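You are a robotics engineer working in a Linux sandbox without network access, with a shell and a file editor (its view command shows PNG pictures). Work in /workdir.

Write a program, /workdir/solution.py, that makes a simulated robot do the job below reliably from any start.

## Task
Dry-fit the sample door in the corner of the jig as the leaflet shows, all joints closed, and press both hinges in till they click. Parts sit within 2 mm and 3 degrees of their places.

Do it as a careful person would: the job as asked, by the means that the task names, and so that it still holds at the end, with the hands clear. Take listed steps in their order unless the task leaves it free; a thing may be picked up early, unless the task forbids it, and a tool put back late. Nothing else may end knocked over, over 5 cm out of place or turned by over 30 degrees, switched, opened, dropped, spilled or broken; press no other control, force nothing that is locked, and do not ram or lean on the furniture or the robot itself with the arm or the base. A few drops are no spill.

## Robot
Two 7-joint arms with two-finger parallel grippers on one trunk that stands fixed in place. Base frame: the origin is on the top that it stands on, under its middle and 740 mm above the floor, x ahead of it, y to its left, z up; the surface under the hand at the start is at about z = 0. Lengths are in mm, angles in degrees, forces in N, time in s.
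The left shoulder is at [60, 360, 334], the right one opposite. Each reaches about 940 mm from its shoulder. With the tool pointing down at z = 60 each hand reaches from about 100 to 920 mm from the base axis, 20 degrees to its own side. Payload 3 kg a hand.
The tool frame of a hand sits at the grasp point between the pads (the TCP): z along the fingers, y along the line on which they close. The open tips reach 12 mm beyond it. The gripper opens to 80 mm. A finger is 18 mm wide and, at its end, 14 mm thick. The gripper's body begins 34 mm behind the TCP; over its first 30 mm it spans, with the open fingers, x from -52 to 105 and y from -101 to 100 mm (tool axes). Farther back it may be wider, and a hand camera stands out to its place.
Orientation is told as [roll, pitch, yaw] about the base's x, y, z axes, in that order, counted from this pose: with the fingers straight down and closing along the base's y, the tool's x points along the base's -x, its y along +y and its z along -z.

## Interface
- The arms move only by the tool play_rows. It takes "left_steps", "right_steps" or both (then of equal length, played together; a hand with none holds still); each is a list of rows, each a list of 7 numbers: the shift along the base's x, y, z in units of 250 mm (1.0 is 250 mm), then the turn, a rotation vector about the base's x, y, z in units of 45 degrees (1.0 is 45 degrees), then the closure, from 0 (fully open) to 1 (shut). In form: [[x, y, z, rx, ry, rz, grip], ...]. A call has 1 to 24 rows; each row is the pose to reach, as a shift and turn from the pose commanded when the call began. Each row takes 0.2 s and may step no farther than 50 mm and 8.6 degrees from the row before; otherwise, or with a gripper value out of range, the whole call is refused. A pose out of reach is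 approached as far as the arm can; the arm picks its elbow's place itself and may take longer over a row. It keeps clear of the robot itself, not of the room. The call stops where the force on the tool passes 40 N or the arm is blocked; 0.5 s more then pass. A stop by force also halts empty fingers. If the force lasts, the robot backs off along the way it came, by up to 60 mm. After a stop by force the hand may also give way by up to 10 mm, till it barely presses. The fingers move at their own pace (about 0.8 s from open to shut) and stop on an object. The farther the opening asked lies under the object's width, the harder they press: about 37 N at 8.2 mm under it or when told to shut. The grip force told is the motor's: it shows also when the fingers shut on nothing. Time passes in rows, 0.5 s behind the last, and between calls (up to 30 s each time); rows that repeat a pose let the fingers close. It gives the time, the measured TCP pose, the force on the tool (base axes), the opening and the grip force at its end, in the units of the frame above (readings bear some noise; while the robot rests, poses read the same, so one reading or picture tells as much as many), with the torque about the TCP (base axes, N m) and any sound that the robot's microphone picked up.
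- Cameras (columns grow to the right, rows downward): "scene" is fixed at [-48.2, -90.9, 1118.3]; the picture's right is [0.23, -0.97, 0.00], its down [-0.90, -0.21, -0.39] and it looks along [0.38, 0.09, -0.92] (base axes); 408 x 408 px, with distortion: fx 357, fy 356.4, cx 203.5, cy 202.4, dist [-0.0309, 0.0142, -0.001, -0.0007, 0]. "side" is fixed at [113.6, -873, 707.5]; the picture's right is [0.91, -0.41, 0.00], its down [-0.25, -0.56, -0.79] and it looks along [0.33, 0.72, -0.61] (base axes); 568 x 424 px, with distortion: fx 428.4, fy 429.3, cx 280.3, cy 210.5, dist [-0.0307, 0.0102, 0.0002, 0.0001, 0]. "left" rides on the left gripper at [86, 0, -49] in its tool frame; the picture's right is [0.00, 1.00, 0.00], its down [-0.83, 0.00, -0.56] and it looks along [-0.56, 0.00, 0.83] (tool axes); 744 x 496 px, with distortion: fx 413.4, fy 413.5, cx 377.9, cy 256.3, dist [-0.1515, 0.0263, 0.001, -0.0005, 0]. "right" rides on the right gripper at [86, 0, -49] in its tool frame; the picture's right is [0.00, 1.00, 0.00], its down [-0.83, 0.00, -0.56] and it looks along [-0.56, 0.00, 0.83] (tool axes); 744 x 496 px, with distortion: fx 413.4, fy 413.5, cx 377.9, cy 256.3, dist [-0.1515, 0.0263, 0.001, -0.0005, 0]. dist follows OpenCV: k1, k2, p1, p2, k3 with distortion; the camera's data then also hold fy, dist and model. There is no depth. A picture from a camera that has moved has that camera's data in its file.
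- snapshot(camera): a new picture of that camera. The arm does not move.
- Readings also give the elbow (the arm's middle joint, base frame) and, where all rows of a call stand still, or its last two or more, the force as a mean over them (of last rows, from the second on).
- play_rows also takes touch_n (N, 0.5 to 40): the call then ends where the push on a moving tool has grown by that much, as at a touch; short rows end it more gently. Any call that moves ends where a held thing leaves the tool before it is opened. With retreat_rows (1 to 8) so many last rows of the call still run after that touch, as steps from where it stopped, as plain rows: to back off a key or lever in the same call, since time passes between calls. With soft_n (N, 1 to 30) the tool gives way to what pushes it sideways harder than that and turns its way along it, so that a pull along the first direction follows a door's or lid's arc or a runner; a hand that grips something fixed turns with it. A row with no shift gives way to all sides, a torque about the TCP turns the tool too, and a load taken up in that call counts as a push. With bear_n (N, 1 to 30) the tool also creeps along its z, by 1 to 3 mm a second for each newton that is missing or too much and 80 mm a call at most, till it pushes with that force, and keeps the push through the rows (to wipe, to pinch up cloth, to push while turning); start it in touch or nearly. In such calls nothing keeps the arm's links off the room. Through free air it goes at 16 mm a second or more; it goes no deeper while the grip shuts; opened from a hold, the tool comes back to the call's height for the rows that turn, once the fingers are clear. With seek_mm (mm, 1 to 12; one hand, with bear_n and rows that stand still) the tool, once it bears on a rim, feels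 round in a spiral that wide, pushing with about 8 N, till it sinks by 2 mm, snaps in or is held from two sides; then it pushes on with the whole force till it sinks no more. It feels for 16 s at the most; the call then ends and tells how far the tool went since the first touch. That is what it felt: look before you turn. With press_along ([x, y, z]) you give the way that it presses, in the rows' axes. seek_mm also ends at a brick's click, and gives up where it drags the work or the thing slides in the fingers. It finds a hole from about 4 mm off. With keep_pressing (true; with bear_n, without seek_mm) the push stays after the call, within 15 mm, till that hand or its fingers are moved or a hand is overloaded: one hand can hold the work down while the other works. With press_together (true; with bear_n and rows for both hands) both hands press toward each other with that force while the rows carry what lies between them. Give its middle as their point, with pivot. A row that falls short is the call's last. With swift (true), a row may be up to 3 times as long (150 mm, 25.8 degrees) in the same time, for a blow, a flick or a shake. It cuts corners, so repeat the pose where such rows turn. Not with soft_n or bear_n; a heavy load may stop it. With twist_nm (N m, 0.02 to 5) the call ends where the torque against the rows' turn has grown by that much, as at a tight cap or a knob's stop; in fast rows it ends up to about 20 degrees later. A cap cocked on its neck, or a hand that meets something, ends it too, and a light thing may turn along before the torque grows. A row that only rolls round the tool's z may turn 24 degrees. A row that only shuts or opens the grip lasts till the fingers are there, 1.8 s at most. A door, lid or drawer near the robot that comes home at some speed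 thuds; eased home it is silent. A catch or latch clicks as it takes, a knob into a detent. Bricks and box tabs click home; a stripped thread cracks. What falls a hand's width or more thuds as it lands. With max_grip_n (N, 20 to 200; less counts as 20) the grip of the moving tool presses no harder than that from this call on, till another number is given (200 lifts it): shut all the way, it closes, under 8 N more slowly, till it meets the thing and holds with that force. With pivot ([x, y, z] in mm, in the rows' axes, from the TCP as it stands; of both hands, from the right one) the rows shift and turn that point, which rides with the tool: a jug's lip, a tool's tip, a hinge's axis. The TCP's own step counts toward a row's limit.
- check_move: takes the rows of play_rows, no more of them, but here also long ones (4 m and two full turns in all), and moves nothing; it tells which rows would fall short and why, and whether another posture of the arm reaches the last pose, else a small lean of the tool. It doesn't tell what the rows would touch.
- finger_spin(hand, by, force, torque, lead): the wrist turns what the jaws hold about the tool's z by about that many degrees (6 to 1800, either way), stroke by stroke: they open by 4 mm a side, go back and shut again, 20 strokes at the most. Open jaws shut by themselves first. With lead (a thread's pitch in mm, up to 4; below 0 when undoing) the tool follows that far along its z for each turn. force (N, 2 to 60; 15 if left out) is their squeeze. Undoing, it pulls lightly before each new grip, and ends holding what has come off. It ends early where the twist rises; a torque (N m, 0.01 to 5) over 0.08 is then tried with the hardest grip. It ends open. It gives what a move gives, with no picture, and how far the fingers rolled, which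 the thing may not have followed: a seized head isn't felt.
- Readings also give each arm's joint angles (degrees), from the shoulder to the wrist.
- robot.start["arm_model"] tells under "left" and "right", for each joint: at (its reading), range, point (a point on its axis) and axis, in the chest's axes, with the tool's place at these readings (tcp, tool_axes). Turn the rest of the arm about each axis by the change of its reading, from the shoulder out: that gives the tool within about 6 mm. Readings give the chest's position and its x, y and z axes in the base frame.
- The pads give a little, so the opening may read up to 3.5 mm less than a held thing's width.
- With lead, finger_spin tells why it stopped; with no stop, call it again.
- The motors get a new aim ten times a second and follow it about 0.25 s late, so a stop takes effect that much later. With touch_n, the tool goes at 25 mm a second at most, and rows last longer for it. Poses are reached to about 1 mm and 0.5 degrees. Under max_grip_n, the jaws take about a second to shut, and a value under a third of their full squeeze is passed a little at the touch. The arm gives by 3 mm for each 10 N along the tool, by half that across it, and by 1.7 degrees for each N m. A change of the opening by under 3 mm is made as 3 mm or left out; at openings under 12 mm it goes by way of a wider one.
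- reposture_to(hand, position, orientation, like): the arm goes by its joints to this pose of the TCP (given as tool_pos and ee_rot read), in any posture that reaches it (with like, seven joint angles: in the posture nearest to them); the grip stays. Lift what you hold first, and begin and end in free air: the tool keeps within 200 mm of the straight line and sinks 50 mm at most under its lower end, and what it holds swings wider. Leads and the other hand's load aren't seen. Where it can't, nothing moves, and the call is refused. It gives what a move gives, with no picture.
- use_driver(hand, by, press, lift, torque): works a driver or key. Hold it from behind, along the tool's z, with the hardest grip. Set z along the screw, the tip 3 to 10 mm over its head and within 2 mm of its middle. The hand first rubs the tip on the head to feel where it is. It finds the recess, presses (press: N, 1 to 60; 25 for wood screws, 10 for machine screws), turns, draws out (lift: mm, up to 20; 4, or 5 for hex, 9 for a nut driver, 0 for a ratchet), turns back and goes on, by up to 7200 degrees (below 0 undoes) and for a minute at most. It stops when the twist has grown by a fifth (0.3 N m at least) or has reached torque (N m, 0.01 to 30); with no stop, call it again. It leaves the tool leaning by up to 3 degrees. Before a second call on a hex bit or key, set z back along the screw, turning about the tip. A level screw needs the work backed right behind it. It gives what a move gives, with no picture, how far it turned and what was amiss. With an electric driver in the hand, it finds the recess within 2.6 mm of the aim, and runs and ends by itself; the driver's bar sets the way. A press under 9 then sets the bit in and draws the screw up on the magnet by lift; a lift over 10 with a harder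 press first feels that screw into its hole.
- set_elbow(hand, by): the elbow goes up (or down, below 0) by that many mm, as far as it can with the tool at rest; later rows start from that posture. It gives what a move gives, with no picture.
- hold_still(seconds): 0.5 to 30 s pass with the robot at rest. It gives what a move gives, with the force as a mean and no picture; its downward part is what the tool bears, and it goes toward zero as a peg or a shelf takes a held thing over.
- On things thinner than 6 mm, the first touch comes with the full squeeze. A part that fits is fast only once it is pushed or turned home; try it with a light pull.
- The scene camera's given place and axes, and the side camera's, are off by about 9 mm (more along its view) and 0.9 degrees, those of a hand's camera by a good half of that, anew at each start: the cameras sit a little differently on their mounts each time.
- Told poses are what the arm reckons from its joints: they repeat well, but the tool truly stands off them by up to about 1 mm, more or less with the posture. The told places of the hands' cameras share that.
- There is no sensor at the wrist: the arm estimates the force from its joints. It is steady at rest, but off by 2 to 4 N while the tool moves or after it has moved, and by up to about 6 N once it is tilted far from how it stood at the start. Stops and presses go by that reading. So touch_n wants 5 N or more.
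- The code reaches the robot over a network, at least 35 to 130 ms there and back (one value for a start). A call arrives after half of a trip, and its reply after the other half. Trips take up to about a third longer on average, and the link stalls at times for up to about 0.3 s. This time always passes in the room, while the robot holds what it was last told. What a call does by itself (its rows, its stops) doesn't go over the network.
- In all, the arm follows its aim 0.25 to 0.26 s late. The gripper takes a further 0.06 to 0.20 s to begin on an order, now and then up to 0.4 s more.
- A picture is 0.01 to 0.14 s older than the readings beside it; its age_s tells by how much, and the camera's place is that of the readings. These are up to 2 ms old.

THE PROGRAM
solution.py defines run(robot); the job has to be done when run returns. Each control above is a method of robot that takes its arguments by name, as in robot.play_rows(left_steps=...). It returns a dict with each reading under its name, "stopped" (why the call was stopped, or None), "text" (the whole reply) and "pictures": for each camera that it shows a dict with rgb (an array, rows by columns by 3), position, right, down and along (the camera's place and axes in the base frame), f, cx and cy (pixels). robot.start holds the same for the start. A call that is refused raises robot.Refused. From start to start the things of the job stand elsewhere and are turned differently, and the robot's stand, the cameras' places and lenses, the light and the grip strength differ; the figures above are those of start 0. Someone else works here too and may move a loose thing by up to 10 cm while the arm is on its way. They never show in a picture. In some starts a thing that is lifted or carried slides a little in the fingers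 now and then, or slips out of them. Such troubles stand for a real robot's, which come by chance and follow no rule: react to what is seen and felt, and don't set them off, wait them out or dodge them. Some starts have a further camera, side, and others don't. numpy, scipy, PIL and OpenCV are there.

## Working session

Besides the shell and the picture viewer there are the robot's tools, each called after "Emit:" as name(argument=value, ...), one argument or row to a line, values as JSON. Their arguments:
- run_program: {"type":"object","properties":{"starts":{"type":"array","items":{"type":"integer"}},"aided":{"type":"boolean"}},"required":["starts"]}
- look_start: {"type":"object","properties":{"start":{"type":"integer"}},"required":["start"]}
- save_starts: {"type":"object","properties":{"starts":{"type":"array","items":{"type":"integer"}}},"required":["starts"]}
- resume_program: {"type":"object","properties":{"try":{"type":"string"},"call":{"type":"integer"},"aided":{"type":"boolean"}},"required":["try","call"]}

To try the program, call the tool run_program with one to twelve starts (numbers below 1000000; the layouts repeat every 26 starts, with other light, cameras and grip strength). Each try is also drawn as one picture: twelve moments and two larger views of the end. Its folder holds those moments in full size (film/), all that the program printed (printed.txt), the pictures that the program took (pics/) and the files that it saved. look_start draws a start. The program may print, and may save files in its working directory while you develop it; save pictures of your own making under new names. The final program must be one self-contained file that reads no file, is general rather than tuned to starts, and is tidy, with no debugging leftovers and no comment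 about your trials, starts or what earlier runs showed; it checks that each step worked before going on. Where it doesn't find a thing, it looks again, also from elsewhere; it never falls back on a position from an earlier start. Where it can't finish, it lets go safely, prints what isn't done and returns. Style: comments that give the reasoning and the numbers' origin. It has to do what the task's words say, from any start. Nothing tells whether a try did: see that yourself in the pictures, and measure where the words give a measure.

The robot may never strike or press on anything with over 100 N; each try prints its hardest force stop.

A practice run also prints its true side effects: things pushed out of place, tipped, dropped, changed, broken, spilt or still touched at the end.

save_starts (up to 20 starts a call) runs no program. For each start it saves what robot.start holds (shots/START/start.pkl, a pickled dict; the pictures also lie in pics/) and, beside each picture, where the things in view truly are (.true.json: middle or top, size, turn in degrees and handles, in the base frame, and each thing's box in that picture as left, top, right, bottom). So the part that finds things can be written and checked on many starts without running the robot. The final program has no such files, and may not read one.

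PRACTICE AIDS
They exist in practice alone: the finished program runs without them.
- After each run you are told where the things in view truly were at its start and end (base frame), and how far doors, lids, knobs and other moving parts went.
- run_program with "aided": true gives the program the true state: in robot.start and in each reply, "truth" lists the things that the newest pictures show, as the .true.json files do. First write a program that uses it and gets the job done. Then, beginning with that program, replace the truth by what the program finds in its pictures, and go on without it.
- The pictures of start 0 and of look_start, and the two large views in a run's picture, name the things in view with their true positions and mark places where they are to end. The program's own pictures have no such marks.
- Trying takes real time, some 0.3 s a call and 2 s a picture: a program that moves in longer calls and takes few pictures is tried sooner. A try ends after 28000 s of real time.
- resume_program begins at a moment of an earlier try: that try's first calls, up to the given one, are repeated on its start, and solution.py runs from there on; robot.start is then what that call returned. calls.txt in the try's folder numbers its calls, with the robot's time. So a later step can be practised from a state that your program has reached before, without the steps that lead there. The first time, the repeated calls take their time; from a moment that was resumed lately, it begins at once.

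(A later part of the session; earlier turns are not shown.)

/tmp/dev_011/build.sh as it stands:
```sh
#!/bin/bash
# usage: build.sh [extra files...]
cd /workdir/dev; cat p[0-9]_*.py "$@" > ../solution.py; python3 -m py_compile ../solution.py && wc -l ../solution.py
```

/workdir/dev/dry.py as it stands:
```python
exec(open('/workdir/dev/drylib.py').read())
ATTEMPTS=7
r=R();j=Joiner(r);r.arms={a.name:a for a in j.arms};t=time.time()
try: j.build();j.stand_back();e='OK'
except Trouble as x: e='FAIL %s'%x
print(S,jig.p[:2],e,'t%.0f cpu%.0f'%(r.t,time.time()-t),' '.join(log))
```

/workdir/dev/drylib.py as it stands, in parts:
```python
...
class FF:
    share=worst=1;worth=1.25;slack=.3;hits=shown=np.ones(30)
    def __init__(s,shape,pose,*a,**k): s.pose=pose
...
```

```bash
cd /workdir && sed -i 's/hits=shown=np.ones(30)/hits=shown=np.ones(30);shares=np.ones(1)/' dev/drylib.py && dev/build.sh && (seq 0 25 | OMP_NUM_THREADS=1 xargs -P2 -I{} sh -c 'python3 dev/dry.py {} > /tmp/d{} 2>&1' > /dev/null 2>&1 &) ; cat dev/p2_vision.py dev/p3_things.py
```

```text
1954 ../solution.py

# ---------------------------------------------------------------------------------------------
# Seeing: known shapes are matched to the edges in the pictures
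# ---------------------------------------------------------------------------------------------

CAMERA_AT = vec(86, 0, -49)                 # the hand camera's nominal place in tool axes
CAMERA_AXES = turn(1, -34.2) @ turn(2, 90)  # and its right, down and line of sight
BLUE, RED, ANY = 0, 1, 2                    # what an edge shows in: paint, bare wood, metal


def corners(low, high):
    return np.array(list(itertools.product(*zip(low, high))), float)


class View:
    """One picture. `mount` is the camera's true seat relative to its told one (mm, degrees, in
    camera axes); all pictures of a camera share that array, so calibrating corrects them all."""

    def __init__(self, picture, arm=None):
        u, _, vt = np.linalg.svd(np.c_[picture["right"], picture["down"], picture["along"]])
        self.told, self.mount, self.arm = Pose(picture["position"], u @ vt), np.zeros(6), arm
        if arm:
            self.told, self.mount = arm.frame.inverse() * self.told, arm.mount
        self.focal = vec(picture["f"], picture.get("fy", picture["f"]))
        self.centre = vec(picture["cx"], picture["cy"])
        self.dist = np.array(picture.get("dist", np.zeros(5)), float)
        self.rgb = cv2.GaussianBlur(np.asarray(picture["rgb"], np.float32), (0, 0), 0.7)
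        self.clear = np.zeros(self.rgb.shape[:2], np.uint8)
        self.clear[6:-6, 6:-6] = 1
        for side in (-1, 1) if arm else ():
            # The fingers stand in a hand camera's picture; they flare out towards their roots.
            inner = arm.gap / 2 - 3
            box = np.vstack([corners((-12, inner, -8), (12, inner + 21, TIP + 3)),
                             corners((-12, inner, -28), (12, inner + 31, -20))]) * (1, side, 1)
            hull = cv2.convexHull(self.project(arm.pose(box)).round().astype(np.int32))
            cv2.fillConvexPoly(self.clear, hull, 0)

    @property
    def camera(self):
        seat = Rotation.from_rotvec(self.mount[3:], degrees=True).as_matrix()
        return self.told * Pose(self.mount[:3], seat)

    def project(self, points):
        camera = self.camera
        local = (points - camera.p) @ camera.R
        x, y = np.moveaxis(local[..., :2] / np.maximum(local[..., 2:], 1), -1, 0)
        r2 = np.minimum(x * x + y * y, 3.0)  # the lens model holds only inside the picture
        k1, k2, p1, p2, k3 = self.dist
        gain = 1 + r2 * (k1 + r2 * (k2 + r2 * k3))
        return np.stack([x * gain + 2 * p1 * x * y + p2 * (r2 + 2 * x * x),
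                         y * gain + 2 * p2 * x * y + p1 * (r2 + 2 * y * y)], -1) * self.focal + self.centre

    def sees(self, pixels):
        col = np.clip(pixels[..., 0], 0, self.clear.shape[1] - 1).astype(int)
        row = np.clip(pixels[..., 1], 0, self.clear.shape[0] - 1).astype(int)
        return self.clear[row, col] > 0

    def colours(self, pixels):
        flat = pixels.reshape(-1, 2)[:, ::-1].T
        values = [map_coordinates(self.rgb[..., c], flat, order=1, mode="nearest") for c in range(3)]
        return np.stack(values, -1).reshape(pixels.shape[:-1] + (3,))

    def warmth(self, points):
        """Log of red over blue at some points: near 0 on the grey paint, 0.5 and more on wood."""
        colours = self.colours(self.project(points)) + 4
        return np.log(colours[..., 0] / colours[..., 2])

    def find_edges(self, points, along, outward, kind, reach):
        """For model points, the nearest marked edge within `reach` pixels across the model's own.
        Paint and wood must be brighter inside; bare metal mirrors anything, so any step counts.
        Returns the edges' pixels, their normals and whether one was found."""
        pixels = self.project(points)
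        tangent = self.project(points + along * 0.5) - pixels
        tangent /= np.linalg.norm(tangent, axis=1, keepdims=True) + 1e-9
        normal = tangent[:, ::-1] * (1, -1)
        normal *= np.sign(((self.project(points + outward * 0.5) - pixels) * normal).sum(1) + 1e-9)[:, None]
        offsets = np.arange(-reach - 1.5, reach + 1.51, 0.5)
        line = pixels[:, None] + normal[:, None] * offsets[:, None]
        profile = sum(self.colours(line + tangent[:, None] * s) for s in (-1.5, 0, 1.5)) / 3
        step = profile[:, :-4] - profile[:, 4:]
        step = np.linalg.norm(step, axis=-1) / 1.7 if kind == ANY else step[..., 2 if kind == BLUE else 0]
        offsets = offsets[2:-2]
        peak = (step[:, 1:-1] >= step[:, :-2]) & (step[:, 1:-1] >= step[:, 2:])
        # On metal the nearest fair step is the likeliest; on paint the top face's is the strongest.
        worth = np.maximum(step[:, 1:-1], 0) ** (0.5 if kind == ANY else 1)
        worth = worth * peak * np.exp(-0.5 * (offsets[1:-1] / reach) ** 2)
        row, best = np.arange(len(points)), worth.argmax(1) + 1
        before, at, after = step[row, best - 1], step[row, best], step[row, best + 1]
        fine = np.clip(0.5 * (before - after) / (before - 2 * at + after - 1e-6), -1, 1)
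        found = (worth.max(1) > 0) & (at > 3 + 0.035 * profile[row, best + 2].mean(-1))
        return pixels + normal * (offsets[best] + 0.5 * fine)[:, None], normal, found


class Prism:
    """A convex outline (anticlockwise in x, y) drawn from one height to another."""

    def __init__(self, outline, bottom, top):
        self.outline, self.bottom, self.top = np.array(outline, float), bottom, top
        run = np.roll(self.outline, -1, 0) - self.outline
        self.sides = np.c_[run[:, 1], -run[:, 0], 0 * run[:, 0]] / np.linalg.norm(run, axis=1)[:, None]
        self.normals = np.vstack([self.sides, UP, -UP])
        self.offsets = np.r_[(self.sides[:, :2] * self.outline).sum(1), top, -bottom]

    @staticmethod
    def box(x0, x1, y0, y1, bottom, top):
        return Prism([(x0, y0), (x1, y0), (x1, y1), (x0, y1)], bottom, top)

    @staticmethod
    def round(x, y, radius, bottom, top, sides=24):
        angle = np.arange(sides) * 2 * math.pi / sides
        return Prism(np.c_[x + radius * np.cos(angle), y + radius * np.sin(angle)], bottom, top)

    def distance(self, points):
        return (points @ self.normals.T - self.offsets).max(-1)

    def hides(self, points, eye, grow):
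        """Whether the lines from `points` to `eye` pass through this body, grown by `grow`."""
        start = points @ self.normals.T - self.offsets - grow
        slope = (eye - points) @ self.normals.T
        cross = -start / np.where(np.abs(slope) < 1e-9, 1e-9, slope)
        enter = np.where(slope < 0, cross, 0).max(1)
        return np.maximum(enter, 0) < np.minimum(np.where(slope >= 0, cross, 1).min(1), 1)

    def edges(self, spacing, rims="tb", uprights=False, sides=None, inward=False):
        """Sample rows: point, direction, the two faces' normals."""
        rows = []
        for i in range(len(self.outline)) if sides is None else sides:
            a, b = self.outline[i], self.outline[(i + 1) % len(self.outline)]
            side = -self.sides[i] if inward else self.sides[i]
            lines = [(np.r_[a, z], np.r_[b, z], face) for rim, z, face in
                     (("t", self.top, UP), ("b", self.bottom, -UP)) if rim in rims]
            if uprights:
                lines.append((np.r_[a, self.bottom], np.r_[a, self.top], self.sides[i - 1]))
            for start, end, face in lines:
                length = np.linalg.norm(end - start)
                count = max(1, round(length / spacing), 4 if length > 14 else 0)
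                for share in (np.arange(count) + 1) / (count + 1):
                    rows.append(np.r_[start + share * (end - start), (end - start) / length, side, face])
        return np.array(rows)


class Shape:
    """A thing's bodies and the groups of edges by which it is recognised. The groups named in
    `dark` are darker inside than outside. Those in `outlines` show only against what lies behind
    the thing, those in `creases` only between two faces. On a side that faces the camera, the
    marked edge may be any of `drops` lower. Edges that lie over `firm` mm from the middle may be
    off in proportion, since a slightly wrong height changes the scale."""

    def __init__(self, kind, bodies, edges, outlines=(), creases=(), dark=(), drops=(0,), firm=np.inf):
        self.kind, self.bodies, self.drops = kind, bodies, drops
        table = np.vstack(edges)
        self.points, self.along, self.face, self.other_face = (table[:, i:i + 3] for i in (0, 3, 6, 9))
        self.group = np.concatenate([np.full(len(e), i) for i, e in enumerate(edges)])
        self.to_dark = self.face * np.where(np.isin(self.group, dark), -1, 1)[:, None]
        self.outline, self.crease = np.isin(self.group, outlines), np.isin(self.group, creases)
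        self.group[self.crease] = 0         # too few of them show to be judged by themselves
        self.give = np.maximum(1, (self.points * self.face).sum(1) / firm)

    def shown(self, eye):
        """Which samples can be seen from `eye` (in the thing's own frame)."""
        sight = (eye - self.points) / np.linalg.norm(eye - self.points, axis=1, keepdims=True)
        less, more = np.sort([(sight * self.face).sum(1), (sight * self.other_face).sum(1)], 0)
        shown = (more > 0) & ~(self.outline & (less > 0)) & ~(self.crease & (less < 0.12))
        for body in self.bodies:
            shown[shown] = ~body.hides(self.points[shown], eye, -0.15)
        return shown

    def samples(self, pose, view, covers=()):
        """Numbers of the samples that a view shows; `covers` are (pose, body) of things in the way.
        An edge that touches one of them counts as hidden too, as a closed joint shows no step."""
        eye = view.camera.p
        shown = self.shown(pose.inverse()(eye)) & view.sees(view.project(pose(self.points)))
        for place, body in covers:
            back = place.inverse()
            shown[shown] = ~body.hides(back(pose(self.points[shown])), back(eye), 1.5)
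        return np.flatnonzero(shown)

    def match(self, pose, view, k, reach):
        """Pair the samples `k` with edges in a view. Returns for those that found one: their
        numbers, points, weights, and the edges' pixels and normals."""
        facing = ((pose.inverse()(view.camera.p) - self.points[k]) * self.face[k]).sum(1) > 0
        facing &= len(self.drops) > 1
        lines = np.vstack([self.points[k] - np.outer(facing, UP) * drop for drop in self.drops])
        every = np.tile(k, len(self.drops))
        pixels, normals, found = view.find_edges(pose(lines), self.along[every] @ pose.R.T,
                                                 self.to_dark[every] @ pose.R.T, self.kind, reach)
        gaps = np.where(found, np.abs(((view.project(pose(lines)) - pixels) * normals).sum(1)), np.inf)
        best = gaps.reshape(-1, len(k)).argmin(0) * len(k) + np.arange(len(k))
        # Such a side may match by the wrong line, so the others get the greater say.
        weights, best = np.where(facing, 0.4, 1.0)[found[best]], best[found[best]]
        return every[best], lines[best], weights, pixels[best], normals[best]


ON_TABLE = (20, 20, 0, 0, 0, 10)            # how far a fit may shift (mm) and turn (degrees)


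class Fit:
    """The pose at which a shape's edges best meet those in some views.

    `share` is the part of the shown edge samples that lie on an edge, `shares` the same for each
    group that shows, `worst` the least of these. `slack` is how many mm the thing could be off along
    its worst-seen direction for a pixel's error, so it is large if, say, neither end of a board was
    seen. With `mount`, the camera's seat is fitted too."""

    def __init__(self, shape, pose, views, free=ON_TABLE, covers=(), reaches=(9, 5, 3, 2, 2),
                 axes=np.eye(3), mount=None):
        free = np.r_[free, (15, 15, 25, 2, 2, 2) if mount is not None else ()]
        loose = np.flatnonzero(free)

        def placed(values):
            change = np.zeros(len(free))
            change[loose] = values
            if mount is not None:
                mount[:] = change[6:]
            spin = Rotation.from_rotvec(axes @ change[3:6], degrees=True).as_matrix()
            return Pose(pose.p + axes @ change[:3], spin @ pose.R)

        def misses(values):
            at = placed(values)
            gaps = [((view.project(at(points)) - pixels) * normals).sum(1) * weights / shape.give[k]
                    for view, (k, points, weights, pixels, normals) in matches]
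            return np.concatenate(gaps + [values / free[loose]])

        values = np.r_[np.zeros(6), mount if mount is not None else ()][loose]
        for reach in reaches:
            at = placed(values)
            samples = [(view, shape.samples(at, view, covers)) for view in views]
            matches = [(view, shape.match(at, view, k, reach)) for view, k in samples if len(k)]
            result = least_squares(misses, values, loss="cauchy", f_scale=reach / 4, max_nfev=15)
            values = result.x
        self.pose = placed(values)
        # A sample lies on an edge if it is within a pixel of it, or at close range within 0.4 mm.
        near = [match[2] * max(1, 0.4 * view.focal[0] / np.linalg.norm(view.camera.p - pose.p))
                for view, match in matches]
        good = np.abs(result.fun[:-len(loose)]) < np.concatenate(near + [[]])
        self.shown, self.hits = np.zeros((2, len(shape.points)))
        for _, k in samples:
            self.shown[k] += 1
        if matches:
            np.add.at(self.hits, np.concatenate([match[0] for _, match in matches]), good)
        self.share = self.hits.sum() / max(self.shown.sum(), 20)
        shown, hits = np.bincount(shape.group, self.shown), np.bincount(shape.group, self.hits)
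        self.shares = hits[shown > 5] / shown[shown > 5]
        self.worst = min(self.shares, default=0.0)
        self.worth = self.share + self.worst / 4
        shifts = result.jac[:-len(loose)][good][:, loose < 3]
        self.slack = math.sqrt(4 / max(np.linalg.eigvalsh(shifts.T @ shifts)[0], 1e-3))


def around(pose, by):
    return [pose.shifted(shift) for shift in ((0, 0, 0), (by, 0, 0), (-by, 0, 0), (0, by, 0), (0, -by, 0))]


def best_fit(shape, guesses, *args, **options):
    """Edges lie close together, so a fit may settle on the wrong ones; this is the best of those
    from several first guesses. A nearly perfect one ends the search."""
    best = None
    for guess in guesses:
        fit = Fit(shape, guess, *args, **options)
        best = fit if best is None or fit.worth > best.worth else best
        if best.worth > 1.05:
            break
    return best


class Plan:
    """Edges seen from above: pictures are laid onto level planes and their gradients averaged, so
    that an edge adds up on the plane of its own height. Shapes are then slid over these planes."""

    def __init__(self, views, low, high, cell):
        self.views, self.cell = views, cell
        self.grid = np.stack(np.meshgrid(*(np.arange(a, b, cell) for a, b in zip(low, high)),
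                                         indexing="ij"), -1)
        self.layers, self.channels = {}, {}

    def layer(self, kind, height):
        if (kind, height) not in self.layers:
            points = np.dstack([self.grid, np.full(self.grid.shape[:2], height)])
            parts = []
            for view in self.views:
                pixels = view.project(points).astype(np.float32)
                sight = view.camera.p - points
                weight = view.sees(pixels) * (sight[..., 2] / (sight ** 2).sum(-1) * 400) ** 4
                logs = np.log(cv2.remap(view.rgb, pixels, None, cv2.INTER_LINEAR) + 12)
                # Grey paint stands out from wood by being bluer as well as brighter.
                level = logs @ np.float32([(-0.55, 0, 1), (0.6, 0, 0), (0.3, 0.3, 0.3)][kind])
                level = cv2.GaussianBlur(level, (0, 0), 0.9)
                slope = np.dstack(np.gradient(level))
                slope /= np.linalg.norm(slope, axis=-1, keepdims=True) + 0.025
                parts.append((slope, weight.astype(np.float32)))
            total = sum(weight for _, weight in parts) + 1e-3
            self.layers[kind, height] = [slope * (weight / total)[..., None] for slope, weight in parts]
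        return self.layers[kind, height]

    def channel(self, kind, height, sector, pad):
        """How strongly there is an edge that faces one of 24 directions."""
        key = kind, height, sector % (12 if kind == ANY else 24), pad
        if key not in self.channels:
            normal = np.float32([math.cos(sector * math.pi / 12), math.sin(sector * math.pi / 12)])
            slopes = self.layer(kind, height)
            if kind == ANY:
                across = np.float32([-normal[1], normal[0]])
                value = sum(np.abs(s @ normal) - 0.8 * np.abs(s @ across) for s in slopes)
            else:
                value = -sum(slopes) @ normal
            self.channels[key] = np.pad(value, pad)
        return self.channels[key]

    def search(self, shape, rest, yaws, count):
        """The `count` best places, as (score, pose), for a shape that lies as `rest` does. Every
        group of edges has to show: else a rail would match anywhere along a stile."""
        k, normals = np.arange(len(shape.points)), shape.to_dark @ rest.R.T
        if shape.kind == ANY:
            k = k[shape.shown(rest.inverse()(vec(3, 2, 900))) & (np.abs(shape.along @ rest.R[2]) < 0.8)]
            normals = np.cross(shape.along[k] @ rest.R.T, UP)
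        points = rest(shape.points[k])
        facing = np.degrees(np.arctan2(normals[:, 1], normals[:, 0]))
        heights = np.round(points[:, 2] / 6.2) * 6.2
        pad = int(np.linalg.norm(points[:, :2], axis=1).max() / self.cell) + 2
        groups = [np.flatnonzero(shape.group[k] == g) for g in np.unique(shape.group[k])]
        groups = [members[::math.ceil(len(members) / 24)] for members in groups]
        rows, cols = self.grid.shape[:2]
        best, best_yaw = np.full((rows, cols), -1, np.float32), np.zeros((rows, cols))
        for yaw in yaws:
            steps = np.round((points @ turn(2, yaw).T)[:, :2] / self.cell).astype(int) + pad
            sums = np.zeros((len(groups), rows, cols), np.float32)
            for total, members in zip(sums, groups):
                for i in members:
                    channel = self.channel(shape.kind, heights[i], round((facing[i] + yaw) / 15), pad)
                    total += channel[steps[i, 0]:steps[i, 0] + rows, steps[i, 1]:steps[i, 1] + cols]
                total /= len(members)
            score = 0.65 * sums.mean(0) + 0.35 * sums.min(0)
            better = score > best
            best[better], best_yaw[better] = score[better], yaw
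        found = []
        for _ in range(count):
            at = np.unravel_index(best.argmax(), best.shape)
            found.append((float(best[at]), Pose.flat(*self.grid[at], 0, best_yaw[at]) * rest))
            best[np.linalg.norm(self.grid - self.grid[at], axis=-1) < 25] = -1
        return found


# ---------------------------------------------------------------------------------------------
# The things. All sizes were measured in calibrated hand-camera pictures.
# ---------------------------------------------------------------------------------------------

# The jig's frame has its origin on the table under the inner corner; x runs along the side
# fence (toward the robot), y along the back fence (to the right).
JIG_TOP, BATTEN_TOP, FENCE_TOP = 12.0, 18.6, 22.0
JIG_BODIES = [Prism.box(66, 192, 87, 103, JIG_TOP, BATTEN_TOP),
              Prism.box(66, 192, 202, 218, JIG_TOP, BATTEN_TOP),
              Prism.box(-22, 0, -22, 335, 0, FENCE_TOP), Prism.box(0, 284, -22, 0, 0, FENCE_TOP),
              Prism.box(0, 284, 0, 335, 0, JIG_TOP)]
# Only edges that stand against what lies behind them are used; the board is darker than the table.
JIG = Shape(RED, JIG_BODIES, [
    JIG_BODIES[0].edges(8, "t"), JIG_BODIES[1].edges(8, "t"),
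    JIG_BODIES[2].edges(10, "t", sides=(1,)), JIG_BODIES[3].edges(10, "t", sides=(2,)),
    JIG_BODIES[4].edges(12, "t", sides=(1, 2))], outlines=range(5), dark=(4,))

# The leaflet is an A3 card that leans back behind the jig: x along its foot, y up its face.
LEAFLET_BODY = Prism.box(-210, 210, 0, 297, -1, 0)
LEAFLET = Shape(BLUE, [], [LEAFLET_BODY.edges(10, "t", sides=(side,)) for side in (0, 1, 3)])
LEAFLET_SLOPE = 63.0


class Kind:
    """A kind of part: its shape, its bounding box and the ways it may rest on a level face."""

    def __init__(self, name, shape, low, high, rests, laid_out_on=0.0):
        self.name, self.shape, self.rests, self.laid_out_on = name, shape, rests, laid_out_on
        self.low, self.high = vec(*low), vec(*high)
        self.length, self.width, self.thick = self.high - self.low
        self.middle, self.corners = (self.low + self.high) / 2, corners(low, high)
        self.outline = np.vstack([self.middle + (self.corners - self.middle) * (share, 1, 1) for share in (1, 0.5)])
        self.body = Prism.box(low[0], high[0], low[1], high[1], low[2], high[2])


def board(name, length, width, drops, laid_out_on=0.0):
    """A board's frame lies in the middle of its top face, x along it, its groove toward -y. Seen
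    from the side, its paint ends at one of the depths `drops`; the last is its thickness."""
    thick = drops[-1]
    body = Prism.box(-length / 2, length / 2, -width / 2, width / 2, -thick, 0)
    shape = Shape(BLUE, [body], [body.edges(4, "t", sides=(side,)) for side in range(4)], drops=drops, firm=60)
    return Kind(name, shape, (-length / 2, -width / 2, -thick), (length / 2, width / 2, 0),
                [Pose.flat(0, 0, thick, 0)], laid_out_on)


FRAME_DROPS = 0, 6.3, 9, 19                 # the top, the groove or tenon, the fence, the bottom
BORED_STILE, PLAIN_STILE = (board(name, 305, 57, FRAME_DROPS) for name in ("bored stile", "plain stile"))
RAIL = board("rail", 143, 57, FRAME_DROPS)  # without its tenons, which add 9 mm at each end
SLAT = board("slat", 209, 39.5, (0, 6), laid_out_on=12)
DOOR_TOP, PANEL_TOP = JIG_TOP + RAIL.thick, BATTEN_TOP + SLAT.thick

# A hinge's frame: origin under the flange on the cup's axis, z up its arm, dowels toward -y.
CUP_DEPTH, ARM_WIDTH, ARM_MIDDLE, ARM_TOP = 11.5, 17.4, 11.7, 71.7
HINGE_BODIES = [
    Prism([(-7.8, 4.6), (7.8, 4.6), (8.7, 5.5), (8.7, 18), (7.8, 18.9), (-7.8, 18.9), (-8.7, 18),
           (-8.7, 5.5)], 14.7, ARM_TOP),
    Prism([(-31.8, -14.2), (31.8, -14.2), (31.8, 3.3), (16.3, 18), (-16.3, 18), (-31.8, 3.3)], 1.5, 2.7),
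    Prism.round(0, 0, 17.4, -9.8, 1.7), Prism.round(-24, -6, 4, -9.3, 1.7, 12),
    Prism.round(24, -6, 4, -9.3, 1.7, 12), Prism.box(-6.9, 6.9, 3.1, 13.2, 2.7, 14.7),
    Prism.round(0, 0, 14, -CUP_DEPTH, -9.8, 8)]     # arm, flange, cup, dowels, link, the cup's taper


def marking(patch, face):
    """The rim of a flat patch that lies on the x, y plane of the frame `face`."""
    rows = patch.edges(2.5, "t")
    return np.c_[face(rows[:, :3]), rows[:, 3:6] @ face.R.T, rows[:, 9:] @ face.R.T, 0 * rows[:, :3]]


# Besides its outline, a hinge shows a dark pocket in its flange and two dark spots on its arm.
HINGE_SHAPE = Shape(ANY, HINGE_BODIES, [
    np.vstack([HINGE_BODIES[0].edges(4, "tb", sides=(0, 2, 4, 6)), HINGE_BODIES[0].edges(4, "", True)]),
    np.vstack([HINGE_BODIES[1].edges(4), HINGE_BODIES[5].edges(3, "", True)]),
    np.vstack([body.edges(3.5, "b", True) for body in HINGE_BODIES[2:5]]),
    np.vstack([marking(Prism.box(-10.65, 10.65, -12.2, 13.8, 0, 0), Pose.flat(0, 0, 2.7, 0))]
              + [marking(Prism.round(0, z, 3.8, 0, 0, 10), Pose((0, 4.6, 0), turn(0, 90))) for z in (32.6, 55.3)]),
    Prism.box(-8.3, 8.3, 5, 18.5, 14.7, ARM_TOP).edges(4, "tb", True)], outlines=range(4), creases=(4,))
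# It rests on the cup's rim and the arm's tip, stands on the cup, or lies on the arm's back.
HINGE = Kind("hinge", HINGE_SHAPE, (-32, -17.4, -CUP_DEPTH), (32, 19, ARM_TOP),
             [Pose((0, 0, z), turn(0, tilt)) for z, tilt in ((17.5, 107.5), (CUP_DEPTH, 0), (18.9, -90))])

# The bores of one hinge, in the frame of the hinge that sits in them.
BORES = Shape(BLUE, [], [Prism.round(x, y, radius, -12, 0, sides).edges(9, "t", inward=True) for x, y, radius, sides
                         in ((0, 0, 17.75, 48), (-24, -6, 4.35, 12), (24, -6, 4.35, 12))])
SEATS = [Pose((x, 6, 0), np.eye(3)) for x in (-90, 90)]     # on the bored stile
```

```bash
cd /workdir && cat dev/p4_shop.py
```

```text
# ---------------------------------------------------------------------------------------------
# Looking around: the jig, the cameras' calibration and the whereabouts of the parts
# ---------------------------------------------------------------------------------------------

JIG_MIDDLE = vec(135, 160, JIG_TOP)
DOOR_CORNERS = corners((-10, -10, DOOR_TOP), (270, 320, DOOR_TOP))
JIG_CORNERS = corners((-22, -22, JIG_TOP), (284, 335, JIG_TOP))
AREA = vec(-280, -420), vec(440, 740)       # the clear table round the jig, in the jig's frame
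BENCH_EDGE = -272.0                         # behind the table; its top is at 160, with tools on it
SURVEY = [(260, -170), (30, -170), (-90, 500), (170, 500)]
LOOK_FLOOR = DOOR_TOP + HINGE.thick + 6      # a hinge that has gone astray may stand on the door
FLOORS = 0, JIG_TOP, BATTEN_TOP, PANEL_TOP, DOOR_TOP        # what a dropped part may lie on
NEEDED = {BORED_STILE: 1, PLAIN_STILE: 1, RAIL: 2, SLAT: 4, HINGE: 2}


class Thing:
    """A part, and its poses in the jig's frame when first seen and when last seen or set down."""

    def __init__(self, kind, pose):
        self.kind, self.home, self.pose = kind, pose, pose
        self.groove_known = kind not in (RAIL, PLAIN_STILE)     # bores lie away from the groove

    def distance(self, points):
        return self.kind.body.distance(self.pose.inverse()(points))


def patch(middle, half_x, half_y):
    return middle + corners((-half_x, -half_y, 0), (half_x, half_y, 0))


def on_jig(point):
    return JIG_BODIES[4].distance(vec(*point[:2], 5)) < 0


class Shop:
    """The two arms, what they have seen, and the looking that keeps this up to date."""

    def __init__(self, robot):
        self.robot, self.room = robot, Room()
        self.arms = [Arm(robot, name, self.room) for name in ("left", "right")]
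        self.arms[0].other, self.arms[1].other = self.arms[::-1]
        self.busy = None                    # the arm at work; the other one is parked
        self.loose, self.fitted = [], []
        self.target = None                  # the part that is being fitted
        self.setbacks = 0                   # on the present part; each makes choices vary more
        self.whim = np.random.default_rng(0)

    def park(self, arm, floor=LOOK_FLOOR):
        """High up at the arm's own side, above anything that stands on the table."""
        self.mark_hinges()
        arm.travel([arm.frame.inverse() * Pose((330, 600 * arm.side, 400), tool_axes(40 * arm.side))], floor)
        arm.parked = arm.joints

    def use(self, arm):
        if self.busy not in (None, arm):
            self.park(self.busy)
        self.busy = arm

    def choose(self, options, arms=None, further=None):
        """Of options (penalty, groups of poses, anything), the one that an arm does most easily,
        as (arm, option). The poses of a group are reached from one another by rows. `further` adds
        a cost of up to 20 that is slow to work out, so it is asked only of the best few."""
        self.mark_hinges()
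        ranked, bound = [], np.inf
        penalties = [option[0] + self.whim.uniform(0, 2 * self.setbacks) for option in options]
        for penalty, option in sorted(zip(penalties, options), key=lambda pair: pair[0]):
            for arm in arms or self.arms:
                cost = penalty + (1.5 if self.busy not in (None, arm) else 0.0)
                for poses in option[1]:
                    # A stretched arm gives way more, and reaches across the other one's place.
                    cost += max(0, np.linalg.norm((arm.frame(poses[0].p) - arm.shoulder)[:2]) - 520) / 70
                    cost += arm.cost(poses) if cost < bound else np.inf
                if cost < bound:
                    ranked.append((cost, arm, option))
                    bound = min(bound, cost + (20 if further else 0))
        best, least = None, np.inf
        for cost, arm, option in sorted(ranked, key=lambda item: item[0])[:30]:
            cost += min(further(arm, option), 20) if further and cost < least else 0
            if cost < least:
                best, least = (arm, option), cost
        if best is None:
            raise OutOfReach("no arm reaches there")
        return best

    # -- taking pictures ----------------------------------------------------------------------

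    def snap(self, arm):
        return View(self.robot.snapshot(camera=arm.name)["pictures"][arm.name], arm)

    def look(self, points, eyes, arms=None, floor=LOOK_FLOOR):
        """A picture of `points` from one of the places `eyes`; the earlier ones are preferred."""
        options = []
        for (rank, eye), yaw, pitch in itertools.product(enumerate(eyes), range(0, 360, 30), (0, 16, 32)):
            axes = tool_axes(yaw, pitch)
            x, y, z = ((points - eye) @ axes @ CAMERA_AXES).T
            # 1 is the picture's border, or the row where the fingers begin.
            off = max(np.abs(x / z).max() / 0.9, np.abs(y / z + 0.14).max() / 0.47)
            tool = Pose(eye - axes @ CAMERA_AT, axes)
            if z.min() > 0 and off < 1.5 and tool(FINGER_TIPS)[:, 2].min() > min(floor, LOOK_FLOOR):
                options.append((0.8 * min(rank, 1) + off ** 2 + 15 * max(0, off - 1), [[tool]]))
        arm, (_, (poses,)) = self.choose(options, arms)
        self.use(arm)
        arm.travel(poses, floor)
        return self.snap(arm)

    def look_down(self, points, height, arms=None, floor=LOOK_FLOOR):
        middle = points.mean(0)
        eyes = [vec(*middle[:2], 0) + vec(x, y, 1) * height
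                for x, y in ((0, 0), (0.3, 0), (-0.3, 0), (0, 0.3), (0, -0.3))]
        return self.look(points, eyes, arms, floor)

    def others(self, thing):
        return [other for other in self.loose + self.fitted if other is not thing]

    def covers(self, but=None):
        """Bodies that may hide edges: the jig's and those of the fitted parts."""
        return ([(Pose.flat(0, 0, 0, 0), body) for body in JIG_BODIES[2:4]]
                + [(thing.pose, thing.kind.body) for thing in self.fitted if thing is not but])

    def anchor(self, view, thing=None):
        """Re-seat a picture on the jig that it shows: this takes the arm's own error of up to a
        millimetre out of what is measured in it."""
        covers = self.covers()[2:] + ([(thing.pose, thing.kind.body)] if thing else [])
        fit = Fit(JIG, Pose.flat(0, 0, 0, 0), [view], (2, 2, 0, 0, 0, 0.5), covers, (4, 3, 2, 2))
        if fit.share > 0.6:
            view.told = fit.pose.inverse() * view.told

    # -- getting ready ------------------------------------------------------------------------

    def jig_in(self, views, low, high, yaw):
        (score, pose), = Plan(views, low, high, 4.0).search(JIG, Pose.flat(0, 0, 0, 0), yaw + np.arange(-30, 31, 3), 1)
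        return pose if score > 0.25 else None

    def find_jig(self):
        """The jig's rough pose in the base frame: from the fixed camera, or else by the hands."""
        views = [View(self.robot.snapshot(camera="scene")["pictures"]["scene"])]
        for y in (200, -200, 550, -550, None):
            jig = self.jig_in(views, (-50, -1000), (900, 1000), 180)
            if jig:
                return jig
            if y:
                views.append(self.look_down(patch(vec(380, y, 0), 150, 250), 480, floor=340))
        raise Trouble("the jig is nowhere to be seen")

    def mark_room(self, frame, foot, half_width):
        """Tell the arms about the leaflet, whose struts stand 80 mm in from its sides, and to keep
        above whatever is beyond the clear area."""
        card, face = Pose((0, 0, 0), turn(0, LEAFLET_SLOPE)), (turn(0, LEAFLET_SLOPE) @ UP, (0, -3, 0))
        self.room.set_box("card", frame * foot * card, (-half_width, -3, -7), (half_width, 302, 3))
        self.room.set_box("struts", frame * foot, (80 - half_width, -3, 0), (half_width - 80, 180, 270), [face])
        self.room.set_box("bench", frame, (-900, -900, 0), (BENCH_EDGE, 1500, 165))
        self.room.set_box("tools", frame, (-900, -900, 0), (BENCH_EDGE - 50, 1500, 330))
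        self.room.set_box("beside", frame, (-900, AREA[1][1], 0), (200, 1500, 270))

    def calibrate(self, arm):
        """A hand camera sits up to 15 mm and a degree off its told place. Seen with the wrist
        turned different ways, the jig gives both that error and its own pose; two views side by
        side tell the jig's turn from the camera's."""
        views = [self.look_down(JIG_CORNERS, 340, [arm])]
        jig = self.jig_in(views, (-130, -130), (400, 450), 0)
        if jig is None:
            raise Trouble(f"the {arm.name} camera does not see the jig")
        wide = (24, 14, 8, 4, 2, 2)
        fit = Fit(JIG, jig, views, reaches=wide, mount=arm.mount)
        for yaw, aside in ((-120, 0), (-65, 0), (0, 140), (0, -140), (65, 0), (120, 0)):
            options = []
            for less, height in itertools.product((1, 0.8, 0.6), (190, 240)):
                axes = tool_axes(180 + yaw * less)
                eye = fit.pose(JIG_MIDDLE + (0, aside * less, 0)) - axes @ CAMERA_AXES[:, 2] * height / CAMERA_AXES[2, 2]
                options.append((10 * (1 - less) + height / 200, [[Pose(eye - axes @ CAMERA_AT, axes)]]))
            try:
                arm.travel(self.choose(options, [arm])[1][1][0], 110)
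            except Trouble:
                continue
            views.append(self.snap(arm))
            fit = Fit(JIG, fit.pose, views, reaches=wide, mount=arm.mount)
        if len(views) < 6 or fit.share < 0.8:
            raise Trouble(f"the {arm.name} camera could not be calibrated")
        arm.shift_frame(fit.pose)

    def find_leaflet(self):
        points = corners((-50, -110, 0), (-170, 420, 240))[[0, 2, 5, 7]]
        view = self.look(points, [vec(x, 155, 380) for x in (130, 60, 200)])
        rest = Pose((0, 0, 0), turn(0, LEAFLET_SLOPE))
        (_, pose), = Plan([view], (-320, -220), (20, 530), 4.0).search(LEAFLET, rest, range(78, 103, 2), 1)
        fit = Fit(LEAFLET, pose, [view], covers=self.covers())
        if fit.share > 0.5 and fit.slack < 1.5:
            self.mark_room(view.arm.frame, fit.pose * rest.inverse(), 213)

    def get_ready(self):
        for arm in self.arms:
            arm.move(arm.aim.shifted(UP * max(1, 400 - arm.aim.p[2])), 40)
            arm.parked = arm.joints
        for arm in self.arms:
            self.park(arm, 340)
        jig = self.find_jig()
        # Until the leaflet has been seen, a broad strip behind the back fence is kept clear.
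        self.mark_room(jig, Pose.flat(-10, 160, 0, 90), 300)
        for arm in self.arms:
            arm.shift_frame(jig)
        for arm in list(self.arms):
            for attempt in range(3):
                try:
                    self.calibrate(arm)
                    break
                except Trouble:
                    arm.mount[:] = 0
            else:
                self.arms.remove(arm)       # the jig is out of this arm's reach
        if not self.arms:
            raise Trouble("neither hand camera could be calibrated")
        self.mark_room(self.arms[0].frame, Pose.flat(-40, 157, 0, 90), 270)
        self.find_leaflet()

    # -- finding parts ------------------------------------------------------------------------

    def bore_side(self, pose, views):
        """+1 or -1 if a stile has bores on that side of its middle line, 0 if it is plain."""
        spots = {side: pose([(x + dx, 18 * side, 0) for x in (-90, 90) for dx in (-5, 0, 5)]) for side in (1, -1)}
        plain = pose([(x, 0, 0) for x in range(-140, 141, 10)])
        view = max(views, key=lambda view: view.sees(view.project(plain)).sum() - abs(view.camera.p[2]) / 1e3)
        for side, points in spots.items():
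            points = points[view.sees(view.project(points))]
            if len(points) and np.median(view.warmth(points)) > np.median(view.warmth(plain)) + 0.25:
                return side
        return 0

    def footing(self, kind, pose, floor, things):
        """How well the jig and `things` would hold a part at the height `floor`: 1 if it lies squarely
        on them, less if it would lean, 0 if it would float. One picture alone does not tell a near
        thing from a far one well."""
        points = pose([kind.middle + (x * kind.length, 0, z * kind.thick) for x in np.linspace(-0.4, 0.4, 17)
                       for z in ((0,) if kind is not HINGE or pose.R[2, 2] > 0.9 else (-0.35, 0.4))])
        tops = [(body, body.top) for body in JIG_BODIES]
        tops += [(thing, thing.pose.p[2]) for thing in things if thing.kind is not HINGE]
        under = np.max([top * (body.distance(points * (1, 1, 0) + UP * (top - 1)) < 0) for body, top in tops], 0)
        under = np.maximum(under, kind.laid_out_on * (floor > 0))
        bears = np.abs(under - floor) < 3
        if bears.any() and under.max() < floor + 3:
            if np.linalg.norm((points[bears].mean(0) - points.mean(0))[:2]) < 0.15 * kind.length:
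                return 1.0
        return 0.6 * (under.min() - 3 < floor < under.max() + 3)

    def sightings(self, kind, plan, floors, known):
        """Likely poses of a kind of part that lies on one of the heights `floors`, best first,
        leaving out the places of the things `known`."""
        yaws = range(0, 360, 6) if kind is HINGE else range(0, 180, 3)
        found, covers = [], self.covers()
        for rest, floor in itertools.product(kind.rests, floors):
            for score, pose in plan.search(kind.shape, rest.shifted(UP * floor), yaws, 8):
                footing = self.footing(kind, pose, floor, known)
                if score < 0.2 or not footing:
                    continue
                if kind is HINGE:           # it is small, so views from afar only blur the verdict
                    view = max(plan.views, key=lambda view: len(kind.shape.samples(pose, view, covers))
                               / np.linalg.norm(view.camera.p - pose.p))
                    fit = best_fit(kind.shape, around(pose, 2), [view], covers=covers, reaches=(4, 3, 2))
                else:
                    fit = Fit(kind.shape, pose, plan.views, covers=covers, reaches=(6, 4, 2))
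                found.append((score * footing * fit.worth, fit.pose))
        things = []                         # a board is worth about 1, a hinge 0.4, chance edges 0.15
        for worth, pose in sorted(found, key=lambda item: -item[0]):
            side = self.bore_side(pose, plan.views) if kind in (BORED_STILE, PLAIN_STILE) else 0
            if (worth > 0.15 and bool(side) == (kind is BORED_STILE)
                    and all(other.distance(pose(kind.middle)) > 3 for other in known + things)):
                things.append(Thing(kind, pose * Pose.flat(0, 0, 0, 180 * (side < 0))))
        return things

    def survey(self, height=380):
        """Look over the whole table, and list the loose parts afresh."""
        views = []
        for x, y in SURVEY:
            try:
                views.append(self.look_down(patch(vec(x, y, 0), 120, 220), height))
            except Trouble:
                continue
        self.loose = []
        plan = Plan(views, *AREA, 2.5)
        for kind, count in NEEDED.items():
            count -= sum(thing.kind is kind for thing in self.fitted)
            if count:
                self.loose += self.sightings(kind, plan, [kind.laid_out_on], self.loose + self.fitted)[:count]

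    def mark_hinges(self):
        """Hinges are the only parts tall enough to be in the way of a hand."""
        for name in ("target", *range(NEEDED[HINGE])):
            self.room.solids.pop(name, None)
        for k, thing in enumerate(thing for thing in self.loose + self.fitted if thing.kind is HINGE):
            self.room.set_box("target" if thing is self.target else k, self.arms[0].frame * thing.pose,
                              HINGE.low, HINGE.high)

    def measure(self, thing, views, partly=False):
        """Fit a thing near its known pose; True, and the pose is kept, if it is really there.
        It is taken to rest as before unless another height or tilt fits clearly better. A picture
        that shows it only `partly` can confirm its pose, but not move it far."""
        kind, covers = thing.kind, self.covers(thing)
        level = best_fit(kind.shape, around(thing.pose, 4), views, ON_TABLE, covers)
        best, pose = level, level.pose
        if level.worth < 1.1:
            roll = 5 if kind is HINGE or len(views) > 1 else 0.5
            free = Fit(kind.shape, pose, views, (10, 10, 10, roll, 5, 5), covers, axes=pose.R)
            if free.worth > level.worth + 0.1:
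                best = free
                if np.abs(free.pose(kind.corners) - pose(kind.corners))[:, 2].max() > 4.8:
                    pose = free.pose
        # Metal shows its edges less well; an upright hinge's flange all but hides its cup.
        share, worst = (0.78, 0.45) if kind is not HINGE else (0.47, 0.25 if pose.R[2, 2] < 0.9 else -1)
        pinned = level.slack < 1.6 or partly and np.linalg.norm(pose.p - thing.pose.p) < 6
        apart = all(other.distance(pose(kind.middle)) > 0 for other in self.fitted if other is not thing)
        if best.share > share and best.worst > worst and pinned and apart:
            thing.pose = pose
            return True
        return False

    def look_at(self, thing):
        points = thing.pose(thing.kind.corners)
        middle = points.mean(0)
        height = 195 if thing.kind is HINGE else 260
        view = self.look_down(points + (JIG_MIDDLE - middle) * (0.3, 0.3, 0) * on_jig(middle), height)
        if on_jig(middle):
            self.anchor(view, thing)
        return view

    def observe(self, thing):
        """Bring a thing's pose up to date, searching for it if it is not where it was."""
        if not self.measure(thing, [self.look_at(thing)]):
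            self.search(thing)
        if not thing.groove_known:
            self.find_groove(thing)

    def search(self, thing):
        """Look for a thing that was moved or dropped: round its last place, then further out."""
        last, kind = thing.pose, thing.kind
        height = 400 + self.whim.uniform(-60, 40) * bool(self.setbacks)
        for x, y in [last.p[:2], JIG_MIDDLE[:2], *SURVEY]:
            try:
                view = self.look_down(patch(vec(x, y, 0), 150, 220), height)
            except Trouble:
                continue
            plan = Plan([view], np.maximum(AREA[0], (x - 300, y - 340)), np.minimum(AREA[1], (x + 300, y + 340)), 2.5)
            for found in self.sightings(kind, plan, FLOORS, self.others(thing))[:3]:
                try:
                    close = self.look_at(found)
                except Trouble:
                    continue
                if self.measure(found, [close]) or self.measure(found, [view, close]):
                    thing.pose = found.pose
                    if not found.groove_known:      # from above it looks the same either way round
                        turned = wrap(found.pose.yaw - last.yaw)
                        thing.pose = found.pose * Pose.flat(0, 0, 0, 180 * (abs(turned) > 90))
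                        thing.groove_known &= np.linalg.norm(found.pose.p - last.p) < 15
                    return
        raise Trouble(f"a {kind.name} is nowhere to be seen")

    def shows_groove(self, thing, side):
        """Look at one long side of a board at a slant. A groove is a band of bare wood between two
        painted ones, warmer than both by 0.25 or more. None if that side is not to be seen."""
        face = side * thing.kind.width / 2
        bands = vec(*[[(x, face, z) for x in range(-60, 61, 5)] for z in (-3, -10.5, -16)])
        eyes = [thing.pose((x, face + side * out, out * 1.2)) for out in (105, 160) for x in (0, 50, -50, 100, -100)]
        try:
            view = self.look(thing.pose(bands[0]), eyes, floor=DOOR_TOP + 10)
        except Trouble:
            return None
        seen = Thing(thing.kind, thing.pose)
        if not self.measure(seen, [view], partly=True):
            return None
        points = seen.pose(bands)
        shown = view.sees(view.project(points)).all(0)
        for place, body in self.covers(thing) + [(t.pose, t.kind.body) for t in self.loose if t is not thing]:
            shown &= ~body.hides(place.inverse()(points[2]), place.inverse()(view.camera.p), 0)
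        if shown.sum() < 8:
            return None
        upper, middle, lower = np.median(view.warmth(points[:, shown] + UP * vec(-2, 0, 2)[:, None, None, None]), 2).T
        return (middle - np.maximum(upper, lower)).max() > 0.15

    def find_groove(self, thing):
        """Turn a board's frame so that -y is its grooved side. Only a groove that was seen settles
        this; a plain side gives a guess, which is checked once the board lies on the jig."""
        guess = -1
        for side in sorted((-1, 1), key=lambda side: -side * thing.pose.R[0, 1]):
            grooved = self.shows_groove(thing, side)
            if grooved is not None:
                guess = side if grooved else -side
            if grooved:
                thing.groove_known = True
                break
        thing.pose = thing.pose * Pose.flat(0, 0, 0, 90 + 90 * guess)
```

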